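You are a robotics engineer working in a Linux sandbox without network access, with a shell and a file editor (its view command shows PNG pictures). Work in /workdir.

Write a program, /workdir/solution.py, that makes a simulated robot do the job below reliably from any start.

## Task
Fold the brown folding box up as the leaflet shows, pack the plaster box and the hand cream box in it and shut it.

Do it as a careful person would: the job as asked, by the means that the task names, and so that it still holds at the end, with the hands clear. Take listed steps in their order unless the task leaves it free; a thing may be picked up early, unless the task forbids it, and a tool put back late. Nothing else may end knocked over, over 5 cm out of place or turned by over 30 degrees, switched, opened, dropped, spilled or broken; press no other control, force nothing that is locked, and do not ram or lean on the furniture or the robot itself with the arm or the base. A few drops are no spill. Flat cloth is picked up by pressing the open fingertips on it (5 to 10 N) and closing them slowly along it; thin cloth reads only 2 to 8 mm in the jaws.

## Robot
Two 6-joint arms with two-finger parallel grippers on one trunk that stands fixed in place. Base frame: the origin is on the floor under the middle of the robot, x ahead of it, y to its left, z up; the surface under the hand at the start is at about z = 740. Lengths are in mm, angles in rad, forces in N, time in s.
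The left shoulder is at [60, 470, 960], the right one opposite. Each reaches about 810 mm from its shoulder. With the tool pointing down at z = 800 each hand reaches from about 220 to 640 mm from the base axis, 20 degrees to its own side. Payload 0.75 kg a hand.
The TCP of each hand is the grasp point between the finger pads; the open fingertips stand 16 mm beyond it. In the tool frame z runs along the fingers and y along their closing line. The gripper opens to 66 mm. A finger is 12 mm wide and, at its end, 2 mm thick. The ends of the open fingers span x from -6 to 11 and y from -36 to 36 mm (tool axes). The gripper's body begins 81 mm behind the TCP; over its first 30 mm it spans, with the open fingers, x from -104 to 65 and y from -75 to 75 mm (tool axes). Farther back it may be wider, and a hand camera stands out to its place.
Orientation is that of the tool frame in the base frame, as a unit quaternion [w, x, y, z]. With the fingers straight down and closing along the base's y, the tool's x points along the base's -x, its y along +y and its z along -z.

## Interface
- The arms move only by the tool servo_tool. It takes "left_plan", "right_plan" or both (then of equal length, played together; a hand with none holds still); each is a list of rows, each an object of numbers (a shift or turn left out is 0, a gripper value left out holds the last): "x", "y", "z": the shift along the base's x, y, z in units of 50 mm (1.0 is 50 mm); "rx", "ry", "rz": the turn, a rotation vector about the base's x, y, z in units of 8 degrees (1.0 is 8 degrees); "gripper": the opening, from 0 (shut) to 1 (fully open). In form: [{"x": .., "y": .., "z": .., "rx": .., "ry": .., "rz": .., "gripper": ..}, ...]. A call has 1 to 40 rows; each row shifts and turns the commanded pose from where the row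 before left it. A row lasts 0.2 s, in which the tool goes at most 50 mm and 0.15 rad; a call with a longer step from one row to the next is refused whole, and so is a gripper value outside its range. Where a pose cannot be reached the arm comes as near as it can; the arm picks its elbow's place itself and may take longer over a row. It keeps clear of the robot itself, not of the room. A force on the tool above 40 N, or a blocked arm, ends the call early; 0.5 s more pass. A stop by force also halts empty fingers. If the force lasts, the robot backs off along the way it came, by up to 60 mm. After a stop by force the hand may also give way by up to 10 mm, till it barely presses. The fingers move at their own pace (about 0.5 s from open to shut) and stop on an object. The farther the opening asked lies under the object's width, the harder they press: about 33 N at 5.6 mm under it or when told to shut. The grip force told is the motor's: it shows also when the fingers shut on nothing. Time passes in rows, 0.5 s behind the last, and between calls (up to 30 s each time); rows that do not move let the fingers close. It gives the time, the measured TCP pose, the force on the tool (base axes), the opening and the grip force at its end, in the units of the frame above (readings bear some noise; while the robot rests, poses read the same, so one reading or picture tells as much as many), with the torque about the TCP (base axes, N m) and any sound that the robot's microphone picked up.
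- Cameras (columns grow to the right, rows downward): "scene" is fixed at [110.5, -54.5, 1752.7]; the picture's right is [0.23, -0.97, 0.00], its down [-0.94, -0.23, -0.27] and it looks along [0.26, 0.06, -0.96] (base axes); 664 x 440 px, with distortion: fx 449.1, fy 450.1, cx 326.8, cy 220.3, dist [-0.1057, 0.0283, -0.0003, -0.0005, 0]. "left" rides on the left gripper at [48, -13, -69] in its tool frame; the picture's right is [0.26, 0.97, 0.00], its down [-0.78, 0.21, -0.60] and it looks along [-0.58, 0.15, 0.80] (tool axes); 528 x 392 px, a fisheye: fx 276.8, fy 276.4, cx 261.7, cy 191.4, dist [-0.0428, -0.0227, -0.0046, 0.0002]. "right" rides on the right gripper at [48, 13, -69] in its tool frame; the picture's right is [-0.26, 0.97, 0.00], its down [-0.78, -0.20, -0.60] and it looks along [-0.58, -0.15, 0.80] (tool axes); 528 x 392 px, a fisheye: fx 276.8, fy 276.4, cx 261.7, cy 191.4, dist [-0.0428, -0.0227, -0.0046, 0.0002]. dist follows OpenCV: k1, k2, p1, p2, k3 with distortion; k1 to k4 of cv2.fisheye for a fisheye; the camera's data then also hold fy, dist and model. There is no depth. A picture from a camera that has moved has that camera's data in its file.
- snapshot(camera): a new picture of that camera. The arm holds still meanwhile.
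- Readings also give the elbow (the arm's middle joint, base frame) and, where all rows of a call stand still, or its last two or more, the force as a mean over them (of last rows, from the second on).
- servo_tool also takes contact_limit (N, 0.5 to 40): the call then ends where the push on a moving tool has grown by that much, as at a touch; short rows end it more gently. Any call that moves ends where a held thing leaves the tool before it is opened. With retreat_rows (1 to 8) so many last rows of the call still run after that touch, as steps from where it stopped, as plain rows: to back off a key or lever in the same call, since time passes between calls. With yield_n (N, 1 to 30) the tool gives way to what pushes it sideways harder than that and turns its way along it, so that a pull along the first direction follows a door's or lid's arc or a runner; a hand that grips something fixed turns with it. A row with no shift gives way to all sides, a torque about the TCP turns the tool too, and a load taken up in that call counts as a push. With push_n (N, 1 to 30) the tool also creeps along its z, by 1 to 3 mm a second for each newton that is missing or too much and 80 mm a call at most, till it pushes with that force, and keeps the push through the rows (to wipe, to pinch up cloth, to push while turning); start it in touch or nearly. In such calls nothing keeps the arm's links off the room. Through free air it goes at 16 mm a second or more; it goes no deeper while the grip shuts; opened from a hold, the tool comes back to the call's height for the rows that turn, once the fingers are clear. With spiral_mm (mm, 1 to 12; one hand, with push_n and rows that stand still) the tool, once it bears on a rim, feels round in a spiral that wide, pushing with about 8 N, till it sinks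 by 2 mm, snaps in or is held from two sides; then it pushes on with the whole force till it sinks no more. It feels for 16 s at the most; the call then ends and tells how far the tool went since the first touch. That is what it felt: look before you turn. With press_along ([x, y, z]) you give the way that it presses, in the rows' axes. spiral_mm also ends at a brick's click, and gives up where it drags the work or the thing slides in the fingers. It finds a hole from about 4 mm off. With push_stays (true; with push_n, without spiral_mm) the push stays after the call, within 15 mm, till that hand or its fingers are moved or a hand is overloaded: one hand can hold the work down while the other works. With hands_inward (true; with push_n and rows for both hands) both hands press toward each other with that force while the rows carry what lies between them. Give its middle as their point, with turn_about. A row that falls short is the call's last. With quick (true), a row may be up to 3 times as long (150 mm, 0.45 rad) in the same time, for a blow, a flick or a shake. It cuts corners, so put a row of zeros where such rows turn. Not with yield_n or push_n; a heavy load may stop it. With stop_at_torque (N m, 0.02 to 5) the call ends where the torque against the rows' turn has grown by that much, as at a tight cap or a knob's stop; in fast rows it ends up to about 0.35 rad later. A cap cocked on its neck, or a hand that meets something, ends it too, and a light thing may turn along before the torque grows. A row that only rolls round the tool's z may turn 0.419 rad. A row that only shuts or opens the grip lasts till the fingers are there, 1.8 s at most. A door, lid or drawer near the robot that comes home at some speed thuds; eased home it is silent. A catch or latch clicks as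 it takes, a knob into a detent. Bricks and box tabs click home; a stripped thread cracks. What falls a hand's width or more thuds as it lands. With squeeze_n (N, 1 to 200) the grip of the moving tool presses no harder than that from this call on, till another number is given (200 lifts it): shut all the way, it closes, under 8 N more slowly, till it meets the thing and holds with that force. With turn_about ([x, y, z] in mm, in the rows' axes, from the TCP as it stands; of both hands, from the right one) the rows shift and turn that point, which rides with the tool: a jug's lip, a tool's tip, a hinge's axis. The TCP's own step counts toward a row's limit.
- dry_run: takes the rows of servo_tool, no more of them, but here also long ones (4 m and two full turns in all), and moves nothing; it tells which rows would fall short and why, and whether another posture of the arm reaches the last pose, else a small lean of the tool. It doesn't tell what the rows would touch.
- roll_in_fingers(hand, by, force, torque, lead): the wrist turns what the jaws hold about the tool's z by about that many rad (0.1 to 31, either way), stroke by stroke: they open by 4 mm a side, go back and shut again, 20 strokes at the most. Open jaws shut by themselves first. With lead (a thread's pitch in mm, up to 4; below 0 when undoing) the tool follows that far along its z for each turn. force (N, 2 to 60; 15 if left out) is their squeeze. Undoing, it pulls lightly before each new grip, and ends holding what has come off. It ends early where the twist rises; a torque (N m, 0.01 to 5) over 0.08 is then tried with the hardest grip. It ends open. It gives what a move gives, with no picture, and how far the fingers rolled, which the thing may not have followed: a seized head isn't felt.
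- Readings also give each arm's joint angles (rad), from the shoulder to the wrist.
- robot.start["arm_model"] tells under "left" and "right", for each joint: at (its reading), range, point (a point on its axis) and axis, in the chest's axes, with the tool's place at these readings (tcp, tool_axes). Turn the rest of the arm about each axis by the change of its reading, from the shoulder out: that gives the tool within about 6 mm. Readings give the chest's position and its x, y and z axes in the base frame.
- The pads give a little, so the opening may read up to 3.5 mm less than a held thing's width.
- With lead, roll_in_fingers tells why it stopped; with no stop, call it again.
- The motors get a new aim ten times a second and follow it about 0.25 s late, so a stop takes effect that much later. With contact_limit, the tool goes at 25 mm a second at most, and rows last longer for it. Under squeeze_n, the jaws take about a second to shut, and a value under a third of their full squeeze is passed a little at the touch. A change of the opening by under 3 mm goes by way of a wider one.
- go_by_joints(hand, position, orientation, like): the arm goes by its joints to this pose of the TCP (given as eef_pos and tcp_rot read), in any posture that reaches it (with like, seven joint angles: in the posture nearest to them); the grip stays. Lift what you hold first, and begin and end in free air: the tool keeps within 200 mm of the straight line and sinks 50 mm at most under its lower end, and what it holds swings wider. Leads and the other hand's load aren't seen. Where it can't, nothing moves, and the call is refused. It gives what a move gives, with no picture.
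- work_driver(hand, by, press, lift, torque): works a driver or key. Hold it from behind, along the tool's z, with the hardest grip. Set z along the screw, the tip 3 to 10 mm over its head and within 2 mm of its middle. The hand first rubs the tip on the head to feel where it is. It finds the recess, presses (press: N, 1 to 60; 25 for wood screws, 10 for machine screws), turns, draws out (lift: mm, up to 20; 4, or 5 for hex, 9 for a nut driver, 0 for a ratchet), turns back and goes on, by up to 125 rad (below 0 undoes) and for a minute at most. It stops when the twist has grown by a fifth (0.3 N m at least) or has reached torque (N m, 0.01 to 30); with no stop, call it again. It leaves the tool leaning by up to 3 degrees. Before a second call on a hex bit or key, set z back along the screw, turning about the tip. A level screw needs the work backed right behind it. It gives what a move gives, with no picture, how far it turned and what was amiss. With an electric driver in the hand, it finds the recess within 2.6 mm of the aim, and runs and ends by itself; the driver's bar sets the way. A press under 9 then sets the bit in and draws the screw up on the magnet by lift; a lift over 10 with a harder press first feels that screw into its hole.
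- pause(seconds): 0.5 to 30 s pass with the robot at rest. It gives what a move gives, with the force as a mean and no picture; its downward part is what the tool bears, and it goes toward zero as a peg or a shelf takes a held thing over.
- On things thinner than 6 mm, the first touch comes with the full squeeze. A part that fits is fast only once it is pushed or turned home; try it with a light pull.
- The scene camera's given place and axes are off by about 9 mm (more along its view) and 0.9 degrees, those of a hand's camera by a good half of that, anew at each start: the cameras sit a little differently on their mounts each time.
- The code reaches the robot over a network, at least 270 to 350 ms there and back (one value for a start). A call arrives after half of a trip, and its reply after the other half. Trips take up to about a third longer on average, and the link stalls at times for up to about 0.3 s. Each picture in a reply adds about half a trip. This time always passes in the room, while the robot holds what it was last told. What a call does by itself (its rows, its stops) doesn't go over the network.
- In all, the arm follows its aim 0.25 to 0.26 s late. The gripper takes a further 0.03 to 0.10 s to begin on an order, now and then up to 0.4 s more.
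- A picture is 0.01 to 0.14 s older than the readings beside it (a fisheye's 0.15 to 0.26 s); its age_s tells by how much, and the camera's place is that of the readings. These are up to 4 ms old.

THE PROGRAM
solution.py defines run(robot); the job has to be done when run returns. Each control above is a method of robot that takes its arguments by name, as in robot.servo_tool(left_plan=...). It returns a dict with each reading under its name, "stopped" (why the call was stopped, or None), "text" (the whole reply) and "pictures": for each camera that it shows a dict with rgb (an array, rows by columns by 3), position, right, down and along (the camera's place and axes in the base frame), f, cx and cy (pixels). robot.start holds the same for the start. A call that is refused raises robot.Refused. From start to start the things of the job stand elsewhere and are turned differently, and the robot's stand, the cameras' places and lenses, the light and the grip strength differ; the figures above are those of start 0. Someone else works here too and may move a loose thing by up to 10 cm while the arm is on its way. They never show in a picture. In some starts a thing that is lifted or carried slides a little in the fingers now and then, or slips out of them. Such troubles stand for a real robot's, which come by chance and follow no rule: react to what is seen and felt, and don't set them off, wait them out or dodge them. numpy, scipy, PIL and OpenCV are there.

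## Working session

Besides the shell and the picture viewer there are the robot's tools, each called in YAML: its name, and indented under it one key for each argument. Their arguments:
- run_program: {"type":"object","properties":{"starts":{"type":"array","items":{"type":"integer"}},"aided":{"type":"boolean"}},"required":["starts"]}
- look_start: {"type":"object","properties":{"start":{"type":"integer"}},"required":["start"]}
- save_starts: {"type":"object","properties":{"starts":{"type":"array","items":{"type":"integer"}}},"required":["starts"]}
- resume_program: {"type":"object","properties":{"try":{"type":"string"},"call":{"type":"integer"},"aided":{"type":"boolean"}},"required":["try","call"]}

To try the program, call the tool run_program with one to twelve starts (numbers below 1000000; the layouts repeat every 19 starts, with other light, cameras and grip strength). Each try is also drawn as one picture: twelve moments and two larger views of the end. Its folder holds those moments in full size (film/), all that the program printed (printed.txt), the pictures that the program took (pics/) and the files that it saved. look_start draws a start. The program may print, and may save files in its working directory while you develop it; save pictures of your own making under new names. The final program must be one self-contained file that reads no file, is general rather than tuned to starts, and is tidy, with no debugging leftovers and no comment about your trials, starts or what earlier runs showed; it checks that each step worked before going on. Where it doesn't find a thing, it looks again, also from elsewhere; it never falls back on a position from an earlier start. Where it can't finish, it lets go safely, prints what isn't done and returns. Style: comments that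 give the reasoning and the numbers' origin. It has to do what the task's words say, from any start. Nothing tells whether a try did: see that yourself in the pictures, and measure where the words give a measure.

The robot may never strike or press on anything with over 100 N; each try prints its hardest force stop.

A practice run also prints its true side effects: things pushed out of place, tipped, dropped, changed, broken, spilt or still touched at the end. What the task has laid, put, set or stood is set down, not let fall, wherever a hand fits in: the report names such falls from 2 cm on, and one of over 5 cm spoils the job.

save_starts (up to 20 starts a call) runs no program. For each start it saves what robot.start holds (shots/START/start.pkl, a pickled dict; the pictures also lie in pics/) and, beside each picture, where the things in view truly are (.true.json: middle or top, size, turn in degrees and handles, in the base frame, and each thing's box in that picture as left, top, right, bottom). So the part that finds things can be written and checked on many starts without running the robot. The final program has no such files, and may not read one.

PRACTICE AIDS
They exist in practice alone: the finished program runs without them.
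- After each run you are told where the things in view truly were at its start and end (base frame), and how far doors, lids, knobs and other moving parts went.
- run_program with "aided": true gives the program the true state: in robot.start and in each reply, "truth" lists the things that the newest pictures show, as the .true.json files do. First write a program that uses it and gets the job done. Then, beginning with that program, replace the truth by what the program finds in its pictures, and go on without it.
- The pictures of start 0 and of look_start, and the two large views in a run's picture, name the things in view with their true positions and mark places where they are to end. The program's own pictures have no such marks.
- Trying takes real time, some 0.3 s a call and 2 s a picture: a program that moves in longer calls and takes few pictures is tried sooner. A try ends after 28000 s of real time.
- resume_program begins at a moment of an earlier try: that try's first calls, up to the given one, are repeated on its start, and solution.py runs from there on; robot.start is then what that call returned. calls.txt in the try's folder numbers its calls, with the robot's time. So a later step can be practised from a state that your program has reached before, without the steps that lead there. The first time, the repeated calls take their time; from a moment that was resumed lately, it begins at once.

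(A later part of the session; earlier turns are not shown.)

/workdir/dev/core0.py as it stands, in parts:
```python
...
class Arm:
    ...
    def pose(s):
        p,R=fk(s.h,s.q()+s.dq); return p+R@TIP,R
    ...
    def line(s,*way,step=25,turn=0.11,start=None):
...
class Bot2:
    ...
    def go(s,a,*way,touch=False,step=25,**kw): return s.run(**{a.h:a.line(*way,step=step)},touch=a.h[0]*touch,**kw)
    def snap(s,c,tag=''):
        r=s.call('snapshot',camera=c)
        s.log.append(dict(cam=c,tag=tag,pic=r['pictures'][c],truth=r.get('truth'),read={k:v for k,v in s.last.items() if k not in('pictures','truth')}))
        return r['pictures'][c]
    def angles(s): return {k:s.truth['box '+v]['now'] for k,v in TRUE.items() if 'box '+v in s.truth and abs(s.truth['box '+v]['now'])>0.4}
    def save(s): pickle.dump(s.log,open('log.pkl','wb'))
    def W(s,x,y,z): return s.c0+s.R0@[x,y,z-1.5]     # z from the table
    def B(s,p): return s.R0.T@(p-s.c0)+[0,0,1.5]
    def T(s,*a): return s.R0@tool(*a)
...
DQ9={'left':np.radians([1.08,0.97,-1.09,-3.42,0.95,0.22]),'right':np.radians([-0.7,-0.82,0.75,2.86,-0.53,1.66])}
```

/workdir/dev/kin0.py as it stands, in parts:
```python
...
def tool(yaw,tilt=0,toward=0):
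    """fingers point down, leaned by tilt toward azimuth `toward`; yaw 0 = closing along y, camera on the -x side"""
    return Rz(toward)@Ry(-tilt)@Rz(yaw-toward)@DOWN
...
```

```bash
cd /workdir; ls; wc -l dev/*; cat dev/base0.py dev/kin0.py
```

```text
dev
pics
runs
shots
solution.py
start0
tmp
      0 dev/__pycache__
     66 dev/base0.py
     84 dev/core0.py
     37 dev/kin0.py
     12 dev/last.sh
      9 dev/plot.py
     24 dev/t1.py
     15 dev/t2.py
     30 dev/t3.py
     22 dev/t4.py
     29 dev/t5.py
     30 dev/t6.py
     81 dev/vis0.py
    439 total
import numpy as np, cv2, pickle, time, json
from scipy.spatial.transform import Rotation as Rot
np.set_printoptions(precision=1,suppress=True,linewidth=200)
def rv(v): return Rot.from_rotvec(v).as_matrix()
def logR(R): return Rot.from_matrix(R).as_rotvec()
def Rx(d): return rv([np.radians(d),0,0])
def Ry(d): return rv([0,np.radians(d),0])
def Rz(d): return rv([0,0,np.radians(d)])
DOWN=np.diag([-1.,1,-1])
def q2R(q): return Rot.from_quat([q[1],q[2],q[3],q[0]]).as_matrix()
H=('left','right')
class Bot:
    def __init__(s,robot):
        s.r=robot; s.last=robot.start; s.log=[]; s.out=open('log.txt','w')
        if 'left_eef_pos' not in s.last: s.last=robot.pause(seconds=0.5)
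        s.cmd={h:s.pose(h) for h in H}
    def p(s,*a): print(*a,file=s.out,flush=True)
    def pose(s,h): return np.array(s.last[h+'_eef_pos'],float), q2R(s.last[h+'_tcp_rot'])
    def force(s,h): return np.array(s.last[h+'_contact_force'])
    def move(s,left=None,right=None,step=30,turn=0.14,**kw):
        plans={}
        for h,path in (('left',left),('right',right)):
            if path is None: continue
            if isinstance(path,tuple): path=[path]
            p,R=s.cmd[h]; rows=[]
            for w in path:
                p1=p if w[0] is None else np.array(w[0],float); R1=R if w[1] is None else w[1]
                d=p1-p; v=logR(R1@R.T)
                n=max(1,int(np.ceil(max(np.linalg.norm(d)/step,np.linalg.norm(v)/turn))))
                row=dict(zip(('x','y','z','rx','ry','rz'),map(float,np.r_[d/n/50,np.degrees(v)/n/8])))
                if len(w)>2 and w[2] is not None: row['gripper']=float(w[2])
                rows+=[row]*n; p,R=p1,R1
            plans[h]=rows; s.cmd[h]=(p,R)
        n=max(map(len,plans.values()))
        for h in plans: plans[h]+=[{}]*(n-len(plans[h]))
        for i in range(0,n,40):
            s.last=s.r.servo_tool(**{h+'_plan':v[i:i+40] for h,v in plans.items()},**kw)
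            if s.last['stopped']:
                s.p('STOP',s.last['stopped'])
                for h in plans: s.cmd[h]=s.pose(h)
                return False
        return True
    def snap(s,c,tag=''):
        r=s.r.snapshot(camera=c)
        s.log.append(dict(cam=c,tag=tag,pic=r['pictures'][c],truth=r.get('truth'),read={k:v for k,v in s.last.items() if k not in('pictures','truth')},cmd=dict(s.cmd)))
        s.truth={t['name'].replace('brown folding ',''):t for t in r.get('truth') or []}
        return r['pictures'][c]
    def angles(s): return {k[4:]:t['now'] for k,t in s.truth.items() if 'now' in t and abs(t['now'])>0.4}
    def save(s): pickle.dump(s.log,open('log.pkl','wb'))
def camR(c): return np.array([c['right'],c['down'],c['along']],float).T
def project(c,P,pos=None,R=None):
    pos=c['position'] if pos is None else pos; R=camR(c) if R is None else R
    q=(np.asarray(P,float)-pos)@R; k=c['dist']
    if c['model']=='fisheye':
        r=np.hypot(q[...,0],q[...,1])+1e-9; t=np.arctan2(r,q[...,2]); t=np.minimum(t,1.4); t2=t*t
        td=t*(1+t2*(k[0]+t2*(k[1]+t2*(k[2]+t2*k[3])))); x=q[...,0]*td/r; y=q[...,1]*td/r
    else:
        a=q[...,0]/q[...,2]; b=q[...,1]/q[...,2]; r2=a*a+b*b; g=1+r2*(k[0]+r2*(k[1]+r2*k[4]))
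        x=a*g+2*k[2]*a*b+k[3]*(r2+2*a*a); y=b*g+k[2]*(r2+2*b*b)+2*k[3]*a*b
    return np.stack([c['cx']+c['f']*x,c['cy']+c['fy']*y],-1)
def sheet(ims,cols,path,scale=1):
    h=max(i.shape[0] for i in ims); w=max(i.shape[1] for i in ims)
    rows=-(-len(ims)//cols); S=np.zeros((rows*h,cols*w,3),np.uint8)
    for k,i in enumerate(ims): S[k//cols*h:k//cols*h+i.shape[0],k%cols*w:k%cols*w+i.shape[1]]=i
    if scale!=1: S=cv2.resize(S,None,fx=scale,fy=scale,interpolation=cv2.INTER_AREA if scale<1 else cv2.INTER_CUBIC)
    cv2.imwrite(path,S[...,::-1])
from base0 import *
SIGN={'left':-1,'right':1}
def rz(a): c,s=np.cos(a),np.sin(a); return np.array([[c,-s,0],[s,c,0],[0,0,1.]])
def ry(a): c,s=np.cos(a),np.sin(a); return np.array([[c,0,s],[0,1.,0],[-s,0,c]])
def shoulder(h): return np.array([60,-470*SIGN[h],960.])
def q6(read,h): return np.array(read[h+'_joint angles'])[[0,1,3,4,5,6]]
def fk(h,q,full=False):
    s=SIGN[h]; S=shoulder(h); R1=rz(s*q[0]); R2=R1@ry(q[1]); E=S+R2@[59.55,0,300]
    R3=R2@ry(q[2]); W=E+R3[:,2]*300; R4=R3@rz(s*q[3]); R5=R4@ry(q[4]); R=R5@rz(s*q[5]); p=W+R[:,2]*199.7
    if full: return p,R,np.array([S,S,E,W,W,W]),np.array([s*R1[:,2],R1[:,1],R1[:,1],s*R3[:,2],R4[:,1],s*R[:,2]])
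    return p,R
def ik(h,p,R):
    s=SIGN[h]; w=np.asarray(p)-R[:,2]*199.7-shoulder(h); d=np.linalg.norm(w); a=np.hypot(59.55,300); b=300
    if d>a+b-1: return None
    az=np.arctan2(w[1],w[0]); pol=np.arctan2(np.hypot(*w[:2]),w[2])
    q2=pol-np.arccos((a*a+d*d-b*b)/(2*a*d))-np.arctan2(59.55,300)
    f=pol+np.arccos((b*b+d*d-a*a)/(2*b*d))
    M=(rz(az)@ry(f)).T@R
    return np.array([s*az,q2,f-q2,s*np.arctan2(M[1,2],M[0,2]),np.arccos(M[2,2]),s*np.arctan2(M[2,1],-M[2,0])])
def reach(h,p,R): return np.linalg.norm(np.asarray(p)-R[:,2]*199.7-shoulder(h))
def tool(yaw,tilt=0,toward=0):
    """fingers point down, leaned by tilt toward azimuth `toward`; yaw 0 = closing along y, camera on the -x side"""
    return Rz(toward)@Ry(-tilt)@Rz(yaw-toward)@DOWN
def boxpose(truth):
    T={t['name'].replace('brown folding ',''):t for t in truth} if isinstance(truth,list) else truth
    loc={'box back wall':(0,76.5),'box front wall':(0,-76.5),'box left side':(-86.5,0),'box right side':(86.5,0)}
    A=[0j];B=[complex(*T['box']['centre'][:2])]
    for k in loc:
        if k in T: A.append(complex(*loc[k]));B.append(complex(*T[k]['pivot'][:2]))
    flat=all(abs(t.get('now',0))<1 for t in T.values())
    loc={'box lid':(0,201.4),'box inner wall':(0,-162.5),'box left side':(-113,0),'box right side':(113,0),'box back wall':(0,103.3),'box front wall':(0,-103.3),'box left back ear':(-113,102.5),'box left front ear':(-113,-102.5),'box right back ear':(113,102.5),'box right front ear':(113,-102.5),'box left lid wing':(-102.5,204.5)}
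    if flat:
        for k in loc:
            if k in T: A.append(complex(*loc[k]));B.append(complex(*T[k]['centre'][:2]))
    A=np.array(A);B=np.array(B)
    r=np.sum((B-B.mean())*np.conj(A-A.mean()))+3000*np.exp(1j*np.radians(T['box']['yaw'])); r/=abs(r); t=B.mean()-r*A.mean()
    return np.array([t.real,t.imag,741.5]),Rz(np.degrees(np.angle(r)))wc: dev/__pycache__: Is a directory
```

```bash
cd /workdir; cat dev/core0.py dev/vis0.py; cat solution.py; cat dev/last.sh
```

```text
from vis0 import *
PLAY=np.radians([.145,1.0,.3,.09,.165,.2]); TIP=np.array([0,0,16.]); TABLE=740.; KP=np.array([180,240,240,30,150,10.])*1000
class Arm:
    def __init__(s,bot,h):
        s.b=bot; s.h=h; s.dq=np.zeros(6); s.lag=np.zeros(6); s.cmd=s.read(); s.g=bot.last[h+'_width']/66; s.goal=s.pose(); s.f=np.zeros(3)
    def read(s): return np.array(s.b.last[s.h+'_eef_pos'],float), q2R(s.b.last[s.h+'_tcp_rot'])
    def q(s):
        q=ik(s.h,*s.read()); return q6(s.b.last,s.h) if q is None else q
    def pose(s):
        p,R=fk(s.h,s.q()+s.dq); return p+R@TIP,R
    def joints(s,p,R):
        q=ik(s.h,p-R@TIP,R)
        if q is None: raise RuntimeError(f'{s.h} cannot reach {p} {reach(s.h,p-R@TIP,R)}')
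        return q-s.dq
    def line(s,*way,step=25,turn=0.11,start=None):
        p,R,g,f=start or (*s.goal,s.g,s.f); out=[]
        for w in way:
            p1=p if w[0] is None else np.array(w[0],float); R1=R if len(w)<2 or w[1] is None else w[1]; g1=g if len(w)<3 or w[2] is None else w[2]
            f1=f if len(w)<4 or w[3] is None else np.array(w[3],float)*np.ones(3)
            q0,q1=s.joints(p,R),s.joints(p1,R1); v=logR(R1@R.T)
            big=abs(q1[5]-q0[5])>1.2
            Rt=(lambda t:fk(s.h,q0+(q1-q0)*t+s.dq)[1]) if big else (lambda t:rv(v*t)@R)
            a=max(np.linalg.norm(logR(Rt(t+.125)@Rt(t).T)) for t in np.arange(8)/8)*8
            n=max(1,int(np.ceil(max(np.linalg.norm(p1-p)/step,a/turn,np.linalg.norm(f1-f)/4))))
            out+=[(p+(p1-p)*t,Rt(t),g+(g1-g)*t,f+(f1-f)*t) for t in np.arange(1,n+1)/n]; p,R,g,f=p1,R1,g1,f1
        return out
    def loaded(s,p,R,f):
        q=s.joints(p,R); _,_,pts,ax=fk(s.h,q,True); return q+np.cross(ax,p-pts)@f/KP
    def rows(s,path):
        qd=s.loaded(*s.goal,s.f); y=s.q(); rows=[]; p,R=s.cmd; lag=s.lag.copy()
        if s.free: qd=y
        for p1,R1,g,s.f in path:
            q=s.loaded(p1,R1,s.f); lag=np.clip(lag+12*(q-qd),-PLAY,PLAY); qd=q; u=q+lag; y=np.clip(y,u-PLAY,u+PLAY)
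            pc,Rc=fk(s.h,u); d=pc-p; v=logR(Rc@R.T)
            d*=min(1,49.5/(np.linalg.norm(d)+1e-9)); v*=min(1,.148/(np.linalg.norm(v)+1e-9)); p,R=p+d,rv(v)@R
            row=dict(zip(('x','y','z','rx','ry','rz'),map(float,np.r_[d/50,np.degrees(v)/8])))
            if abs(g-s.g)>1e-6: row['gripper']=s.g=float(np.clip(g,0,1))
            rows.append(row)
        s.cmd=(p,R); s.lag=u-y if s.free else lag; s.goal=path[-1][:2]
        return rows
    free=True
class Bot2:
    def __init__(s,robot,state=None):
        s.r=robot; s.last=robot.start; s.log=[]; s.out=open('log.txt','w'); s.n=0; s.states={}
        if 'left_eef_pos' not in s.last: s.last=robot.pause(seconds=0.5); s.n+=1
        s.L=Arm(s,'left'); s.R=Arm(s,'right'); s.arms={'left':s.L,'right':s.R}; s.take(s.last)
        if state:
            run,n=state; s.n+=n
            for h,d in pickle.load(open(f'/workdir/runs/{run}/states.pkl','rb'))[n].items(): s.arms[h].__dict__.update(d)
    def p(s,*a): print(*a,file=s.out,flush=True)
    def take(s,r): s.truth={t['name'].replace('brown folding ',''):t for t in r.get('truth') or []}
    def call(s,name,**kw):
        r=getattr(s.r,name)(**kw); s.n+=1; s.take(r)
        if 'left_eef_pos' in r: s.last=r
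        extra=[l for l in r['text'].split('\n') if not l.startswith(('clock','left_','right_','chest','left joints','right joints','taken','stops so far'))]
        if extra: s.p('   !',s.n,' | '.join(extra)[:260])
        return r
    def mark(s,name):
        s.states[s.n]={h:{k:v for k,v in a.__dict__.items() if k!='b'} for h,a in s.arms.items()}; s.p('MARK',name,s.n); pickle.dump(s.states,open('states.pkl','wb'))
    def run(s,left=None,right=None,touch='',**kw):
        paths={h:p for h,p in (('left',left),('right',right)) if p}; n=max(map(len,paths.values()))
        for i in range(0,n,40):
            plans={h+'_plan':s.arms[h].rows((p+[p[-1]]*(n-len(p)))[i:i+40]) for h,p in paths.items()}
            r=s.call('servo_tool',**plans,**kw); bad=r['stopped'] or 'out of reach' in r['text']
            for h in paths:
                a=s.arms[h]; a.free=h[0] not in touch
                if bad: a.cmd=a.read(); a.lag=np.zeros(6); a.goal=a.pose(); a.f=np.zeros(3)
                elif a.free: a.cmd=fk(h,a.q()+a.lag)
            if bad: return False
        return True
    def go(s,a,*way,touch=False,step=25,**kw): return s.run(**{a.h:a.line(*way,step=step)},touch=a.h[0]*touch,**kw)
    def snap(s,c,tag=''):
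        r=s.call('snapshot',camera=c)
        s.log.append(dict(cam=c,tag=tag,pic=r['pictures'][c],truth=r.get('truth'),read={k:v for k,v in s.last.items() if k not in('pictures','truth')}))
        return r['pictures'][c]
    def angles(s): return {k:s.truth['box '+v]['now'] for k,v in TRUE.items() if 'box '+v in s.truth and abs(s.truth['box '+v]['now'])>0.4}
    def save(s): pickle.dump(s.log,open('log.pkl','wb'))
    def W(s,x,y,z): return s.c0+s.R0@[x,y,z-1.5]     # z from the table
    def B(s,p): return s.R0.T@(p-s.c0)+[0,0,1.5]
    def T(s,*a): return s.R0@tool(*a)
    def rep(s,tag,a):
        bx=s.truth.get('box')
        s.p(s.n,tag,a.h[0],'goal',s.B(a.goal[0]),'at',s.B(a.pose()[0]),'F',s.R0.T@s.last[a.h+'_contact_force'],s.angles(),(s.B(bx['centre'])[:3],bx['yaw'],bx['tilt']) if bx else '')
DQ9={'left':np.radians([1.08,0.97,-1.09,-3.42,0.95,0.22]),'right':np.radians([-0.7,-0.82,0.75,2.86,-0.53,1.66])}
from kin0 import *
# name: parent, hinge point, hinge axis, outline (flat coords), indices of outline edges that are free cuts
def _panels():
    P={}
    P['floor']=(None,None,None,[(-86.5,-76.5),(86.5,-76.5),(86.5,76.5),(-86.5,76.5)],[])
    P['front']=('floor',(0,-76.5),(-1,0),[(87.5,-76.5),(87.5,-129.5),(-87.5,-129.5),(-87.5,-76.5)],[0,2])
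    P['top']=('front',(0,-129.5),(-1,0),[(85,-129.5),(85,-136.5),(-85,-136.5),(-85,-129.5)],[])
    P['inner']=('top',(0,-136.5),(-1,0),[(84.5,-136.5),(81.5,-186.5),(65,-186.5),(63,-189.5),(32,-189.5),(30,-186.5),(-30,-186.5),(-32,-189.5),(-63,-189.5),(-65,-186.5),(-81.5,-186.5),(-84.5,-136.5)],[0,1,3,5,7,9,10])
    P['back']=('floor',(0,76.5),(1,0),[(85,76.5),(85,129.5),(-85,129.5),(-85,76.5)],[0,2])
    P['lid']=('back',(0,129.5),(1,0),[(82.3,129.5),(82.3,273),(-82.3,273),(-82.3,129.5)],[])
    P['flap']=('lid',(0,273),(1,0),[(77,273),(65,318),(-65,318),(-77,273)],[0,1,2])
    for n,s in (('L',-1),('R',1)):
        m=lambda pts:[(s*x,y) for x,y in pts]
        P['side'+n]=('floor',(s*86.5,0),(0,-s),m([(86.5,-73.2),(139.5,-73.2),(139.5,73.2),(86.5,73.2)]),[1])
        for e,t in (('fear',-1),('bear',1)):
            P[e+n]=('side'+n,(s*113.5,t*73.2),(t,0),m([(90,t*73.2),(90,t*132.5),(126.5,t*132.5),(138,t*113),(138,t*73.2)]),[0,1,2,3])
        P['wing'+n]=('lid',(s*82.3,200),(0,-s),m([(82.3,136),(94,141),(106,152),(118,169),(127,188),(127,249),(82.3,265)]),[0,1,2,3,4,5])
    return P
PANELS=_panels(); HINGES=[k for k in PANELS if k!='floor']
TRUE={'front':'front wall','top':'wall top','inner':'inner wall','back':'back wall','lid':'lid','flap':'lid flap','sideL':'left side','sideR':'right side','fearL':'left front ear','fearR':'right front ear','bearL':'left back ear','bearR':'right back ear','wingL':'left lid wing','wingR':'right lid wing'}
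def frames(ang):
    F={'floor':(np.eye(3),np.zeros(3))}
    for k in HINGES:
        par,pt,ax=PANELS[k][:3]; R=rv(np.r_[ax,0]*np.radians(ang.get(k,0))); pt=np.r_[pt,0.]
        Rp,tp=F[par]; F[k]=(Rp@R,tp+Rp@(pt-R@pt))
    return F
def flat_samples(step=6):
    pts=[];nrm=[];kind=[];tag=[]
    def add(a,b,n,k,t):
        a=np.array(a,float);b=np.array(b,float);L=np.linalg.norm(b-a);m=max(1,int((L-3)/step))
        for i in range(m): pts.append(a+(b-a)*(1.5+(i+.5)/m*(L-3))/L); nrm.append(n); kind.append(k); tag.append(t)
    for k,(par,pt,ax,poly,free) in PANELS.items():
        poly=np.array(poly,float); sg=np.sign(cv2.contourArea(poly.astype(np.float32),True))
        for i in free:
            if k in('front','back') or (k[1:4]=='ear' and i==0): continue
            a,b=poly[i],poly[(i+1)%len(poly)]; d=(b-a)/np.linalg.norm(b-a); add(a,b,sg*np.array([d[1],-d[0]]),0,(k,i))
        if par and k not in('top','inner'): add(poly[-1],poly[0],np.array([ax[1],ax[0]],float),1,(k,-1))
    return np.c_[pts,np.zeros(len(pts))],np.c_[nrm,np.zeros(len(pts))],np.array(kind),tag
FS=flat_samples()
def feats(c):
    if 'F' not in c:
        im=cv2.GaussianBlur(c['rgb'].astype(np.float32),(0,0),0.7)
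        c['F']=np.dstack([im[...,0]-im[...,2],im.mean(2)])
    return c['F']
def measure(c,pos,R,c0,R0,rng_px,creases=True):
    P,N,K,_=FS; P=P@R0.T+c0; N=N@R0.T
    facing=(((pos-P)*N).sum(1)>0)&(K==0)
    P=P+np.where(facing,-1.5,1.5)[:,None]*[0,0,1]
    u=project(c,P,pos,R); t=project(c,P+np.cross(N,[0,0,1]),pos,R)-u; n=np.c_[t[:,1],-t[:,0]]; n/=np.linalg.norm(n,axis=1)[:,None]+1e-9
    sc=((project(c,P+N,pos,R)-u)*n).sum(1); n*=np.sign(sc)[:,None]; sc=abs(sc)
    h,w=c['rgb'].shape[:2]
    ok=(u[:,0]>4)&(u[:,0]<w-5)&(u[:,1]>4)&(u[:,1]<h-5)&(((P-pos)@R[:,2])>0.4*np.linalg.norm(P-pos,axis=1))
    M=16; s=np.arange(-rng_px*2-M,rng_px*2+M+1)*0.5
    g=(u[:,None]+s[None,:,None]*n[:,None]).astype(np.float32)
    pr=cv2.remap(feats(c),g[...,0],g[...,1],cv2.INTER_LINEAR); ch,lu=pr[...,0],pr[...,1]
    sh=lambda a,k:a[:,M+k:a.shape[1]-M+k]
    nc=ch/(lu+10)
    clear=np.minimum.reduce([sh(lu,k) for k in(-10,-6,6,10)])>55
    e=(sh(ch,-2)-sh(ch,2))/(sh(lu,-6)+10)*((sh(nc,-6)>0.25)&(sh(nc,-6)-sh(nc,6)>0.2)&clear)
    score=e.copy()
    wd=np.clip(np.round(sc*4*2),4,14).astype(int)
    ls=cv2.GaussianBlur(lu,(9,1),2)
    for k in np.unique(wd):
        m=(K==1)&(wd==k)
        score[m]=((np.minimum(sh(ls,-k),sh(ls,k))*0.3+0.35*(sh(ls,-k)+sh(ls,k))-sh(ls,0))/(sh(ls,0)+10)*((sh(nc,-k)>0.25)&(sh(nc,k)>0.25)&clear))[m]*2*creases
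    ss=s[M:-M]; i=np.argmax(score*(1-0.3*(ss/rng_px)**2),1); a=np.arange(len(i)); ok&=(i>0)&(i<len(ss)-1)&(score[a,i]>0.08); i=np.clip(i,1,len(ss)-2)
    l,m,r=score[a,i-1],score[a,i],score[a,i+1]; ok&=(l>0)&(r>0)
    d=ss[i]+np.clip(0.25*(l-r)/np.minimum(l-2*m+r,-1e-6),-.5,.5)
    return P[ok],(u+n*d[:,None])[ok],n[ok],np.flatnonzero(ok),sc[ok]
def fitcam(c,c0,R0,pos=None,R=None):
    p0=np.array(c['position'] if pos is None else pos,float); Rc=camR(c) if R is None else R; x=np.zeros(6); sig=np.r_[[8]*3,[0.05]*3]
    for rng_px in (36,24,16,10,6,4,3,3):
        P,u,n,idx,sc=measure(c,p0+x[:3],rv(x[3:])@Rc,c0,R0,rng_px,rng_px<=10)
        if len(P)<25: return None
        f=lambda x:((project(c,P,p0+x[:3],rv(x[3:])@Rc)-u)*n).sum(1)
        for it in range(4):
            r=f(x); J=np.stack([(f(x+np.eye(6)[k]*sig[k]*1e-3)-r)*1e3 for k in range(6)],1)
            s=rng_px/5; w=1/(1+(r/s)**2)/(s*s*3)
            A=J.T@(J*w[:,None])+np.eye(6); x=x-sig*np.linalg.solve(A,J.T@(w*r)+x/sig)
    r=f(x)
    return dict(pos=p0+x[:3],R=rv(x[3:])@Rc,P=P,u=u,n=n,idx=idx,r=r,sc=sc,sd=np.sqrt(np.diag(np.linalg.inv(A)))*sig)
import sys; sys.path.insert(0,'/workdir/dev')
from core0 import *
def run(robot):
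    b=Bot2(robot); L,R=b.L,b.R; W,T=b.W,b.T
    for a in (L,R): a.dq=DQ9[a.h]; a.goal=a.pose()
    b.c0,b.R0=np.array([421.8,65.9,741.5+2.3]),Rz(3.6); F=lambda *f:b.R0@f
    try:
        Rt=b.R0@Ry(-12)@tool(-90,10,-90); off=Rt@[0,-33,0]; d=-off; b.p(b.R0.T@off)
        b.run(L.line((W(-147,35,60)+d,Rt,1)),R.line((W(30,-10,60),T(90,38,85),0)))
        b.run(L.line((W(-147,35,8)+d,)),R.line((W(30,-10,14),)))
        b.go(R,(W(30,-10,7),),(None,None,None,F(0,0,-18)),touch=True,step=4); b.rep('hold',R)
        def rep(t): b.p(b.n,b.last['clock'],t,b.B(L.pose()[0]-d),b.R0.T@b.last['left_contact_force'],b.angles(),b.truth.get('box',{}).get('centre'))
        b.snap('left');b.snap('scene')
        b.go(L,(W(-147,35,-4)+d,),touch=True,step=3); rep('down')
        b.go(L,(W(-140,35,-4)+d,None,None,F(6,0,0)),touch=True,step=1.5); rep('push')
        def at(a,r=None,f=None):
            r=r or np.interp(a,[50,80],[53,43]); f=np.interp(a,[30,60],[5,0]) if f is None else f; t=np.radians(a); k=np.interp(a,[30,80],[0,1.5])
            return (W(-86.5-r*np.cos(t)-k*np.sin(t),35,-4+r*np.sin(t)-k*np.cos(t))+d,None,None,F(f*np.cos(t),0,-f*np.sin(t)+0.2*f))
        b.mark('side')
        for a in (10,20,30,40,50,60,75,90):
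            b.go(L,at(a),touch=True,step=3); rep(a)
        b.snap('left');b.snap('scene')
        for top in (90,110,130,145):
            b.go(L,*[at(a,43,0) for a in range(70,top+1,10)],touch=True,step=5); rep(top)
            b.go(L,*[at(a,43,0) for a in range(top,79,-10)],(W(-135,35,43)+d,),touch=True,step=10); rep('off')
            for t in (10,): b.call('pause',seconds=t); rep('wait')
        b.snap('left');b.snap('scene')
    finally: b.save()
#!/bin/bash
# show log of newest run, and make a sheet of its pictures: last.sh [cols] [scale] [python slice]
d=$(ls -d /workdir/runs/*/ | sort | tail -1); echo $d; cut -c1-${W:-230} $d/log.txt | tail -${N:-70}; tail -5 $d/printed.txt | cut -c1-300
cd /workdir/dev; python3 -c "
from base0 import *
L=pickle.load(open('$d/log.pkl','rb'))
ims=[]
for l in L[${3:-:}]:
    im=l['pic']['rgb'].copy()
    if l['cam']=='scene': im=cv2.resize(im[90:330,80:403],(528,392),interpolation=cv2.INTER_CUBIC)
    cv2.putText(im,l['tag'],(5,385),0,0.7,(255,255,0),2); ims.append(im)
if ims: sheet(ims,${1:-3},'/workdir/tmp/a.png',${2:-0.8})"
```

```bash
cd /workdir; ls runs runs/012* runs/012*/film start0/pics pics shots/9 shots/9/pics; cat shots/9/pics/*scene*.true.json | head -c 7000
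```

```text
pics:

runs:
002_start0
003_start9
004_start2
004_start9
005_start9
006_start9
007_start9
008_start9
009_start9
010_start9
011_start9
012_start9

runs/012_start9:
calls.txt
film
film.png
log.pkl
log.txt
pics
printed.txt
solution.py
states.pkl

runs/012_start9/film:
00_0s.png
01_6s.png
02_14s.png
03_21s.png
04_26s.png
05_42s.png
06_48s.png
07_67s.png
08_78s.png
09_83s.png
10_98s.png
11_98s.png

shots/9:
pics
start.pkl

shots/9/pics:
000_left.json
000_left.png
000_left.true.json
000_right.json
000_right.png
000_right.true.json
000_scene.json
000_scene.png
000_scene.true.json

start0/pics:
000_left.json
000_left.png
000_right.json
000_right.png
000_scene.json
000_scene.png
{"time_s": 0.0, "things": [{"name": "brown folding box", "centre": [422.0, 66.0, 741.0], "size": [173.0, 153.0, 3.0], "yaw": 4.0, "tilt": 0, "foot_top_z": [740.0, 743.0], "box": [221, 198, 307, 291]}, {"name": "plaster box", "centre": [495.0, -320.0, 751.0], "size": [88.0, 52.0, 22.0], "yaw": -171.0, "tilt": 0, "foot_top_z": [740.0, 762.0], "box": [447, 220, 469, 232]}, {"name": "brown folding box inside", "top": [422.0, 68.0, 743.0], "size": [146.0, 116.0], "yaw": 4.0}, {"name": "hand cream box", "centre": [576.0, -211.0, 753.0], "size": [118.0, 34.0, 26.0], "yaw": 147.0, "tilt": 0, "foot_top_z": [740.0, 766.0], "box": [383, 169, 429, 222]}, {"name": "brown folding box inner wall", "centre": [432.0, -96.0, 741.0], "handles": [[433.0, -114.0, 741.0]], "moves": "turns", "axis": [-1.0, -0.06, 0.0], "pivot": [431.0, -70.0, 741.0], "now": -0.0, "shut_open": [90.0, 0.0], "box": [325, 212, 360, 294]}, {"name": "brown folding box left side", "centre": [309.0, 59.0, 741.0], "moves": "turns", "axis": [-0.06, 1.0, 0.0], "pivot": [335.0, 60.0, 741.0], "now": -0.0, "shut_open": [90.0, 0.0], "box": [217,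 281, 295, 316]}, {"name": "brown folding box left back ear", "centre": [302.0, 161.0, 741.0], "handles": [[311.0, 184.0, 741.0]], "moves": "turns", "axis": [1.0, 0.06, 0.0], "pivot": [304.0, 132.0, 741.0], "now": 0.0, "shut_open": [90.0, 0.0], "box": [189, 278, 222, 306]}, {"name": "brown folding box wall top", "centre": [430.0, -67.0, 741.0], "moves": "turns", "axis": [-1.0, -0.06, 0.0], "pivot": [430.0, -63.0, 741.0], "now": -0.0, "shut_open": [90.0, 0.0], "box": [322, 212, 335, 293]}, {"name": "brown folding box back wall", "centre": [415.0, 169.0, 741.0], "moves": "turns", "axis": [1.0, 0.06, 0.0], "pivot": [417.0, 142.0, 741.0], "now": -0.0, "shut_open": [90.0, 0.0], "box": [195, 197, 235, 281]}, {"name": "brown folding box left front ear", "centre": [316.0, -44.0, 741.0], "handles": [[328.0, -66.0, 741.0]], "moves": "turns", "axis": [-1.0, -0.06, 0.0], "pivot": [313.0, -14.0, 741.0], "now": -0.0, "shut_open": [90.0, 0.0], "box": [291, 292, 323, 318]}, {"name": "brown folding box front wall", "centre": [428.0, -37.0, 741.0], "moves": "turns", "axis": [-1.0, -0.06, 0.0], "pivot": [427.0, -11.0, 741.0], "now": -0.0, "shut_open": [90.0, 0.0], "box": [295, 207, 333, 295]}, {"name": "brown folding box left lid wing", "centre": [307.0, 263.0, 741.0], "handles": [[289.0, 275.0, 741.0]], "moves": "turns", "axis": [-0.06, 1.0, 0.0], "pivot": [327.0, 262.0, 741.0], "now": 0.0, "shut_open": [90.0, 0.0], "box": [141, 270, 193, 294]}, {"name": "yellow-taped parcel", "centre": [388.0, -435.0, 761.0], "size": [54.0, 104.0, 42.0], "yaw": -93.0, "tilt": 0, "foot_top_z": [740.0, 782.0], "box": [498, 274, 527, 320]}, {"name": "brown folding box lid", "centre": [409.0, 267.0, 741.0], "moves": "turns", "axis": [1.0, 0.06, 0.0], "pivot": [413.0, 195.0, 741.0], "now": 0.0, "shut_open": [90.0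, 0.0], "box": [139, 190, 197, 276]}, {"name": "brown folding box right side", "centre": [535.0, 73.0, 741.0], "moves": "turns", "axis": [0.06, -1.0, 0.0], "pivot": [508.0, 71.0, 741.0], "now": -0.0, "shut_open": [90.0, 0.0], "box": [235, 176, 308, 207]}, {"name": "brown folding box right back ear", "centre": [528.0, 175.0, 741.0], "handles": [[522.0, 198.0, 741.0]], "moves": "turns", "axis": [1.0, 0.06, 0.0], "pivot": [531.0, 146.0, 741.0], "now": 0.0, "shut_open": [90.0, 0.0], "box": [215, 175, 240, 198]}]}
```

View /workdir/start0/pics/000_scene.png

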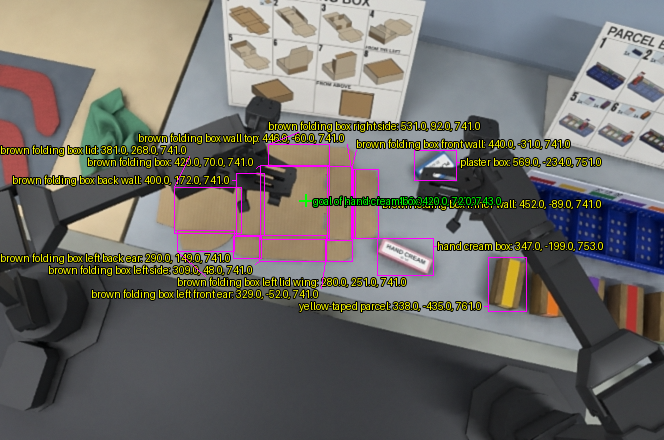

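View /workdir/runs/012_start9/film.png

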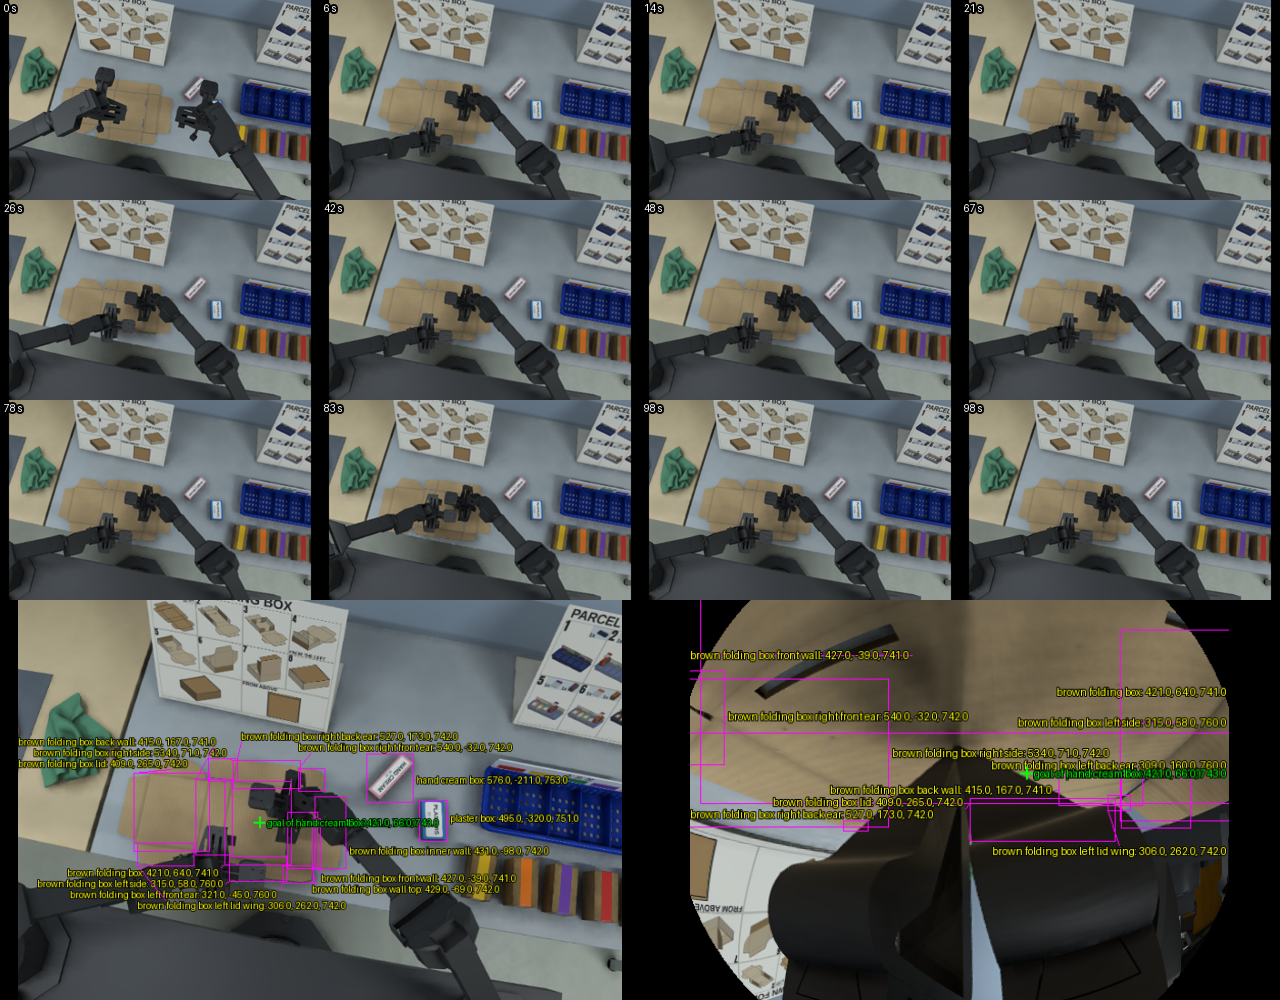

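```bash
cd /workdir; cat runs/012_start9/log.txt | cut -c1-200; ls tmp
```

```text
[-32.3  -0.   -6.9]
3 hold r goal [ 30. -10.   7.] at [ 29.8 -10.5   8.3] F [ 7.6  9.1 22.1] {} (array([ 0.2,  0.1, -1.3]), 4.0, 0)
6 10.8 down [-145.9   33.1   -3.7] [-0.7  0.5  2. ] {} [421.0, 65.0, 741.0]
7 12.7 push [-140.3   34.5   -4.7] [-11.5   5.3   6.8] {} [421.0, 65.0, 741.0]
MARK side 7
8 14.3 10 [-139.8   35.7   -0.5] [-7.6  0.7 -3. ] {'sideL': 3.0} [421.0, 65.0, 741.0]
9 15.9 20 [-138.9   35.5    7.2] [-7.7 -0.1 -3.7] {'sideL': 11.4} [421.0, 65.0, 741.0]
10 17.6 30 [-137.3   35.6   14.1] [-7.7 -0.  -4.1] {'sideL': 19.3} [421.0, 65.0, 741.0]
11 19.1 40 [-133.8   35.6   21.9] [-7.3  1.4 -2.8] {'sideL': 28.6} [421.0, 65.0, 741.0]
12 20.5 50 [-130.1   35.4   28. ] [-9.   4.3 -2.1] {'sideL': 36.5} [421.0, 65.0, 741.0]
13 22.1 60 [-118.7   33.    35. ] [-7.7  3.7  1.7] {'sideL': 52.9} [422.0, 65.0, 741.0]
14 24.0 75 [-104.3   32.1   34.7] [-5.6  2.9  1.5] {'sideL': 69.1} [422.0, 65.0, 741.0]
15 25.9 90 [-94.   31.9  35.3] [-6.7  3.1  2.3] {'sideL': 80.9} [422.0, 65.0, 741.0]
18 29.1 90 [-93.3  33.4  34.4] [-6.   3.5  1.7] {'sideL': 82.3} [422.0, 65.0, 741.0]
19 31.2 off [-133.8   34.3   40.9] [ 1.  -2.6 -1.6] {'sideL': 43.6} [422.0, 65.0, 741.0]
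20 42.0 wait [-135.1   34.2   42.3] [ 1.6 -1.6 -2. ] {'sideL': 43.6} [421.0, 65.0, 741.0]
21 45.9 110 [-74.   34.3  33.3] [-2.3  2.3  0.1] {'sideL': 43.2} [421.0, 64.0, 741.0]
22 48.4 off [-132.9   34.4   41. ] [ 1.2 -2.5 -1. ] {'sideL': 43.2} [421.0, 64.0, 741.0]
23 59.2 wait [-134.2   34.9   42.2] [ 2.3 -1.5 -1.8] {'sideL': 43.2} [421.0, 64.0, 741.0]
24 63.9 130 [-60.8  35.4  25.8] [-2.   2.2  1.4] {'sideL': 43.2} [421.0, 64.0, 741.0]
25 66.7 off [-133.2   34.9   40.5] [ 1.4 -3.  -1.4] {'sideL': 43.1} [421.0, 64.0, 741.0]
26 77.6 wait [-134.3   35.    41.9] [ 1.5 -1.3 -1.5] {'sideL': 43.1} [421.0, 64.0, 741.0]
27 82.7 145 [-54.2  33.2  21.8] [-0.7  1.   0.6] {'sideL': 43.1} [421.0, 64.0, 741.0]
28 85.9 off [-132.9   33.4   41.3] [ 1.6 -2.3 -1. ] {'sideL': 43.1} [421.0, 64.0, 741.0]
29 96.8 wait [-133.9   33.5   42.6] [ 1.2 -1.6 -0.5] {'sideL': 43.1} [421.0, 64.0, 741.0]
a.png
b.png
fits.pkl
```

```bash
cd /workdir; cat > solution.py <<'E'
import sys; sys.path.insert(0,'/workdir/dev')
from core0 import *
def run(robot):
    b=Bot2(robot); L,R=b.L,b.R; W,T=b.W,b.T
    for a in (L,R): a.dq=DQ9[a.h]; a.goal=a.pose()
    b.c0,b.R0=np.array([421.8,65.9,741.5+2.3]),Rz(3.6); F=lambda *f:b.R0@f
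    try:
        RT=lambda l:b.R0@Ry(-l)@tool(-90,10,-90); Rt=RT(12); d=Rt@[0,33,0]
        b.run(L.line((W(-147,35,60)+d,Rt,1)),R.line((W(45,-20,60),T(90,38,85),0)))
        b.run(L.line((W(-147,35,8)+d,)),R.line((W(45,-20,14),)))
        b.go(R,(W(45,-20,7),),(None,None,None,F(0,0,-20)),touch=True,step=4); b.rep('hold',R)
        def rep(t):
            p,Q=L.pose(); b.p(b.n,t,b.B(p-Q@[0,33,0]),b.R0.T@b.last['left_contact_force'],b.angles(),b.truth.get('box',{}).get('centre'))
        b.go(L,(W(-147,35,-4)+d,),touch=True,step=3)
        b.go(L,(W(-140,35,-4)+d,None,None,F(6,0,0)),touch=True,step=1.5)
        def at(a,r=None,f=None):
            r=r or np.interp(a,[50,80],[53,43]); f=np.interp(a,[30,60],[5,0]) if f is None else f; t=np.radians(a); k=np.interp(a,[30,80],[0,1.5]); Q=RT(np.interp(a,[90,140],[12,-5]))
            return (W(-86.5-r*np.cos(t)-k*np.sin(t),35,np.interp(a,[90,150],[-4,0])+r*np.sin(t)-k*np.cos(t))+Q@[0,33,0],Q,None,F(f*np.cos(t),0,-f*np.sin(t)+0.2*f))
        b.go(L,*[at(a) for a in (10,20,30,40,50,60,75)],touch=True,step=3); rep(75)
        for top in (75,100,115,130,145,160,175,190):
            b.go(L,*[at(a,38,0) for a in range(75,top+1,5)],touch=True,step=5); rep(top)
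            if top==175: b.snap('left');b.snap('scene')
            b.go(L,*[at(a,38,0) for a in range(top,34,-10)],touch=True,step=10); rep('off')
            b.go(L,*[at(a,38,0) for a in range(45,76,10)],touch=True,step=10)
        b.snap('left');b.snap('scene')
    finally: b.save()
E
```

```text
(no output)
```

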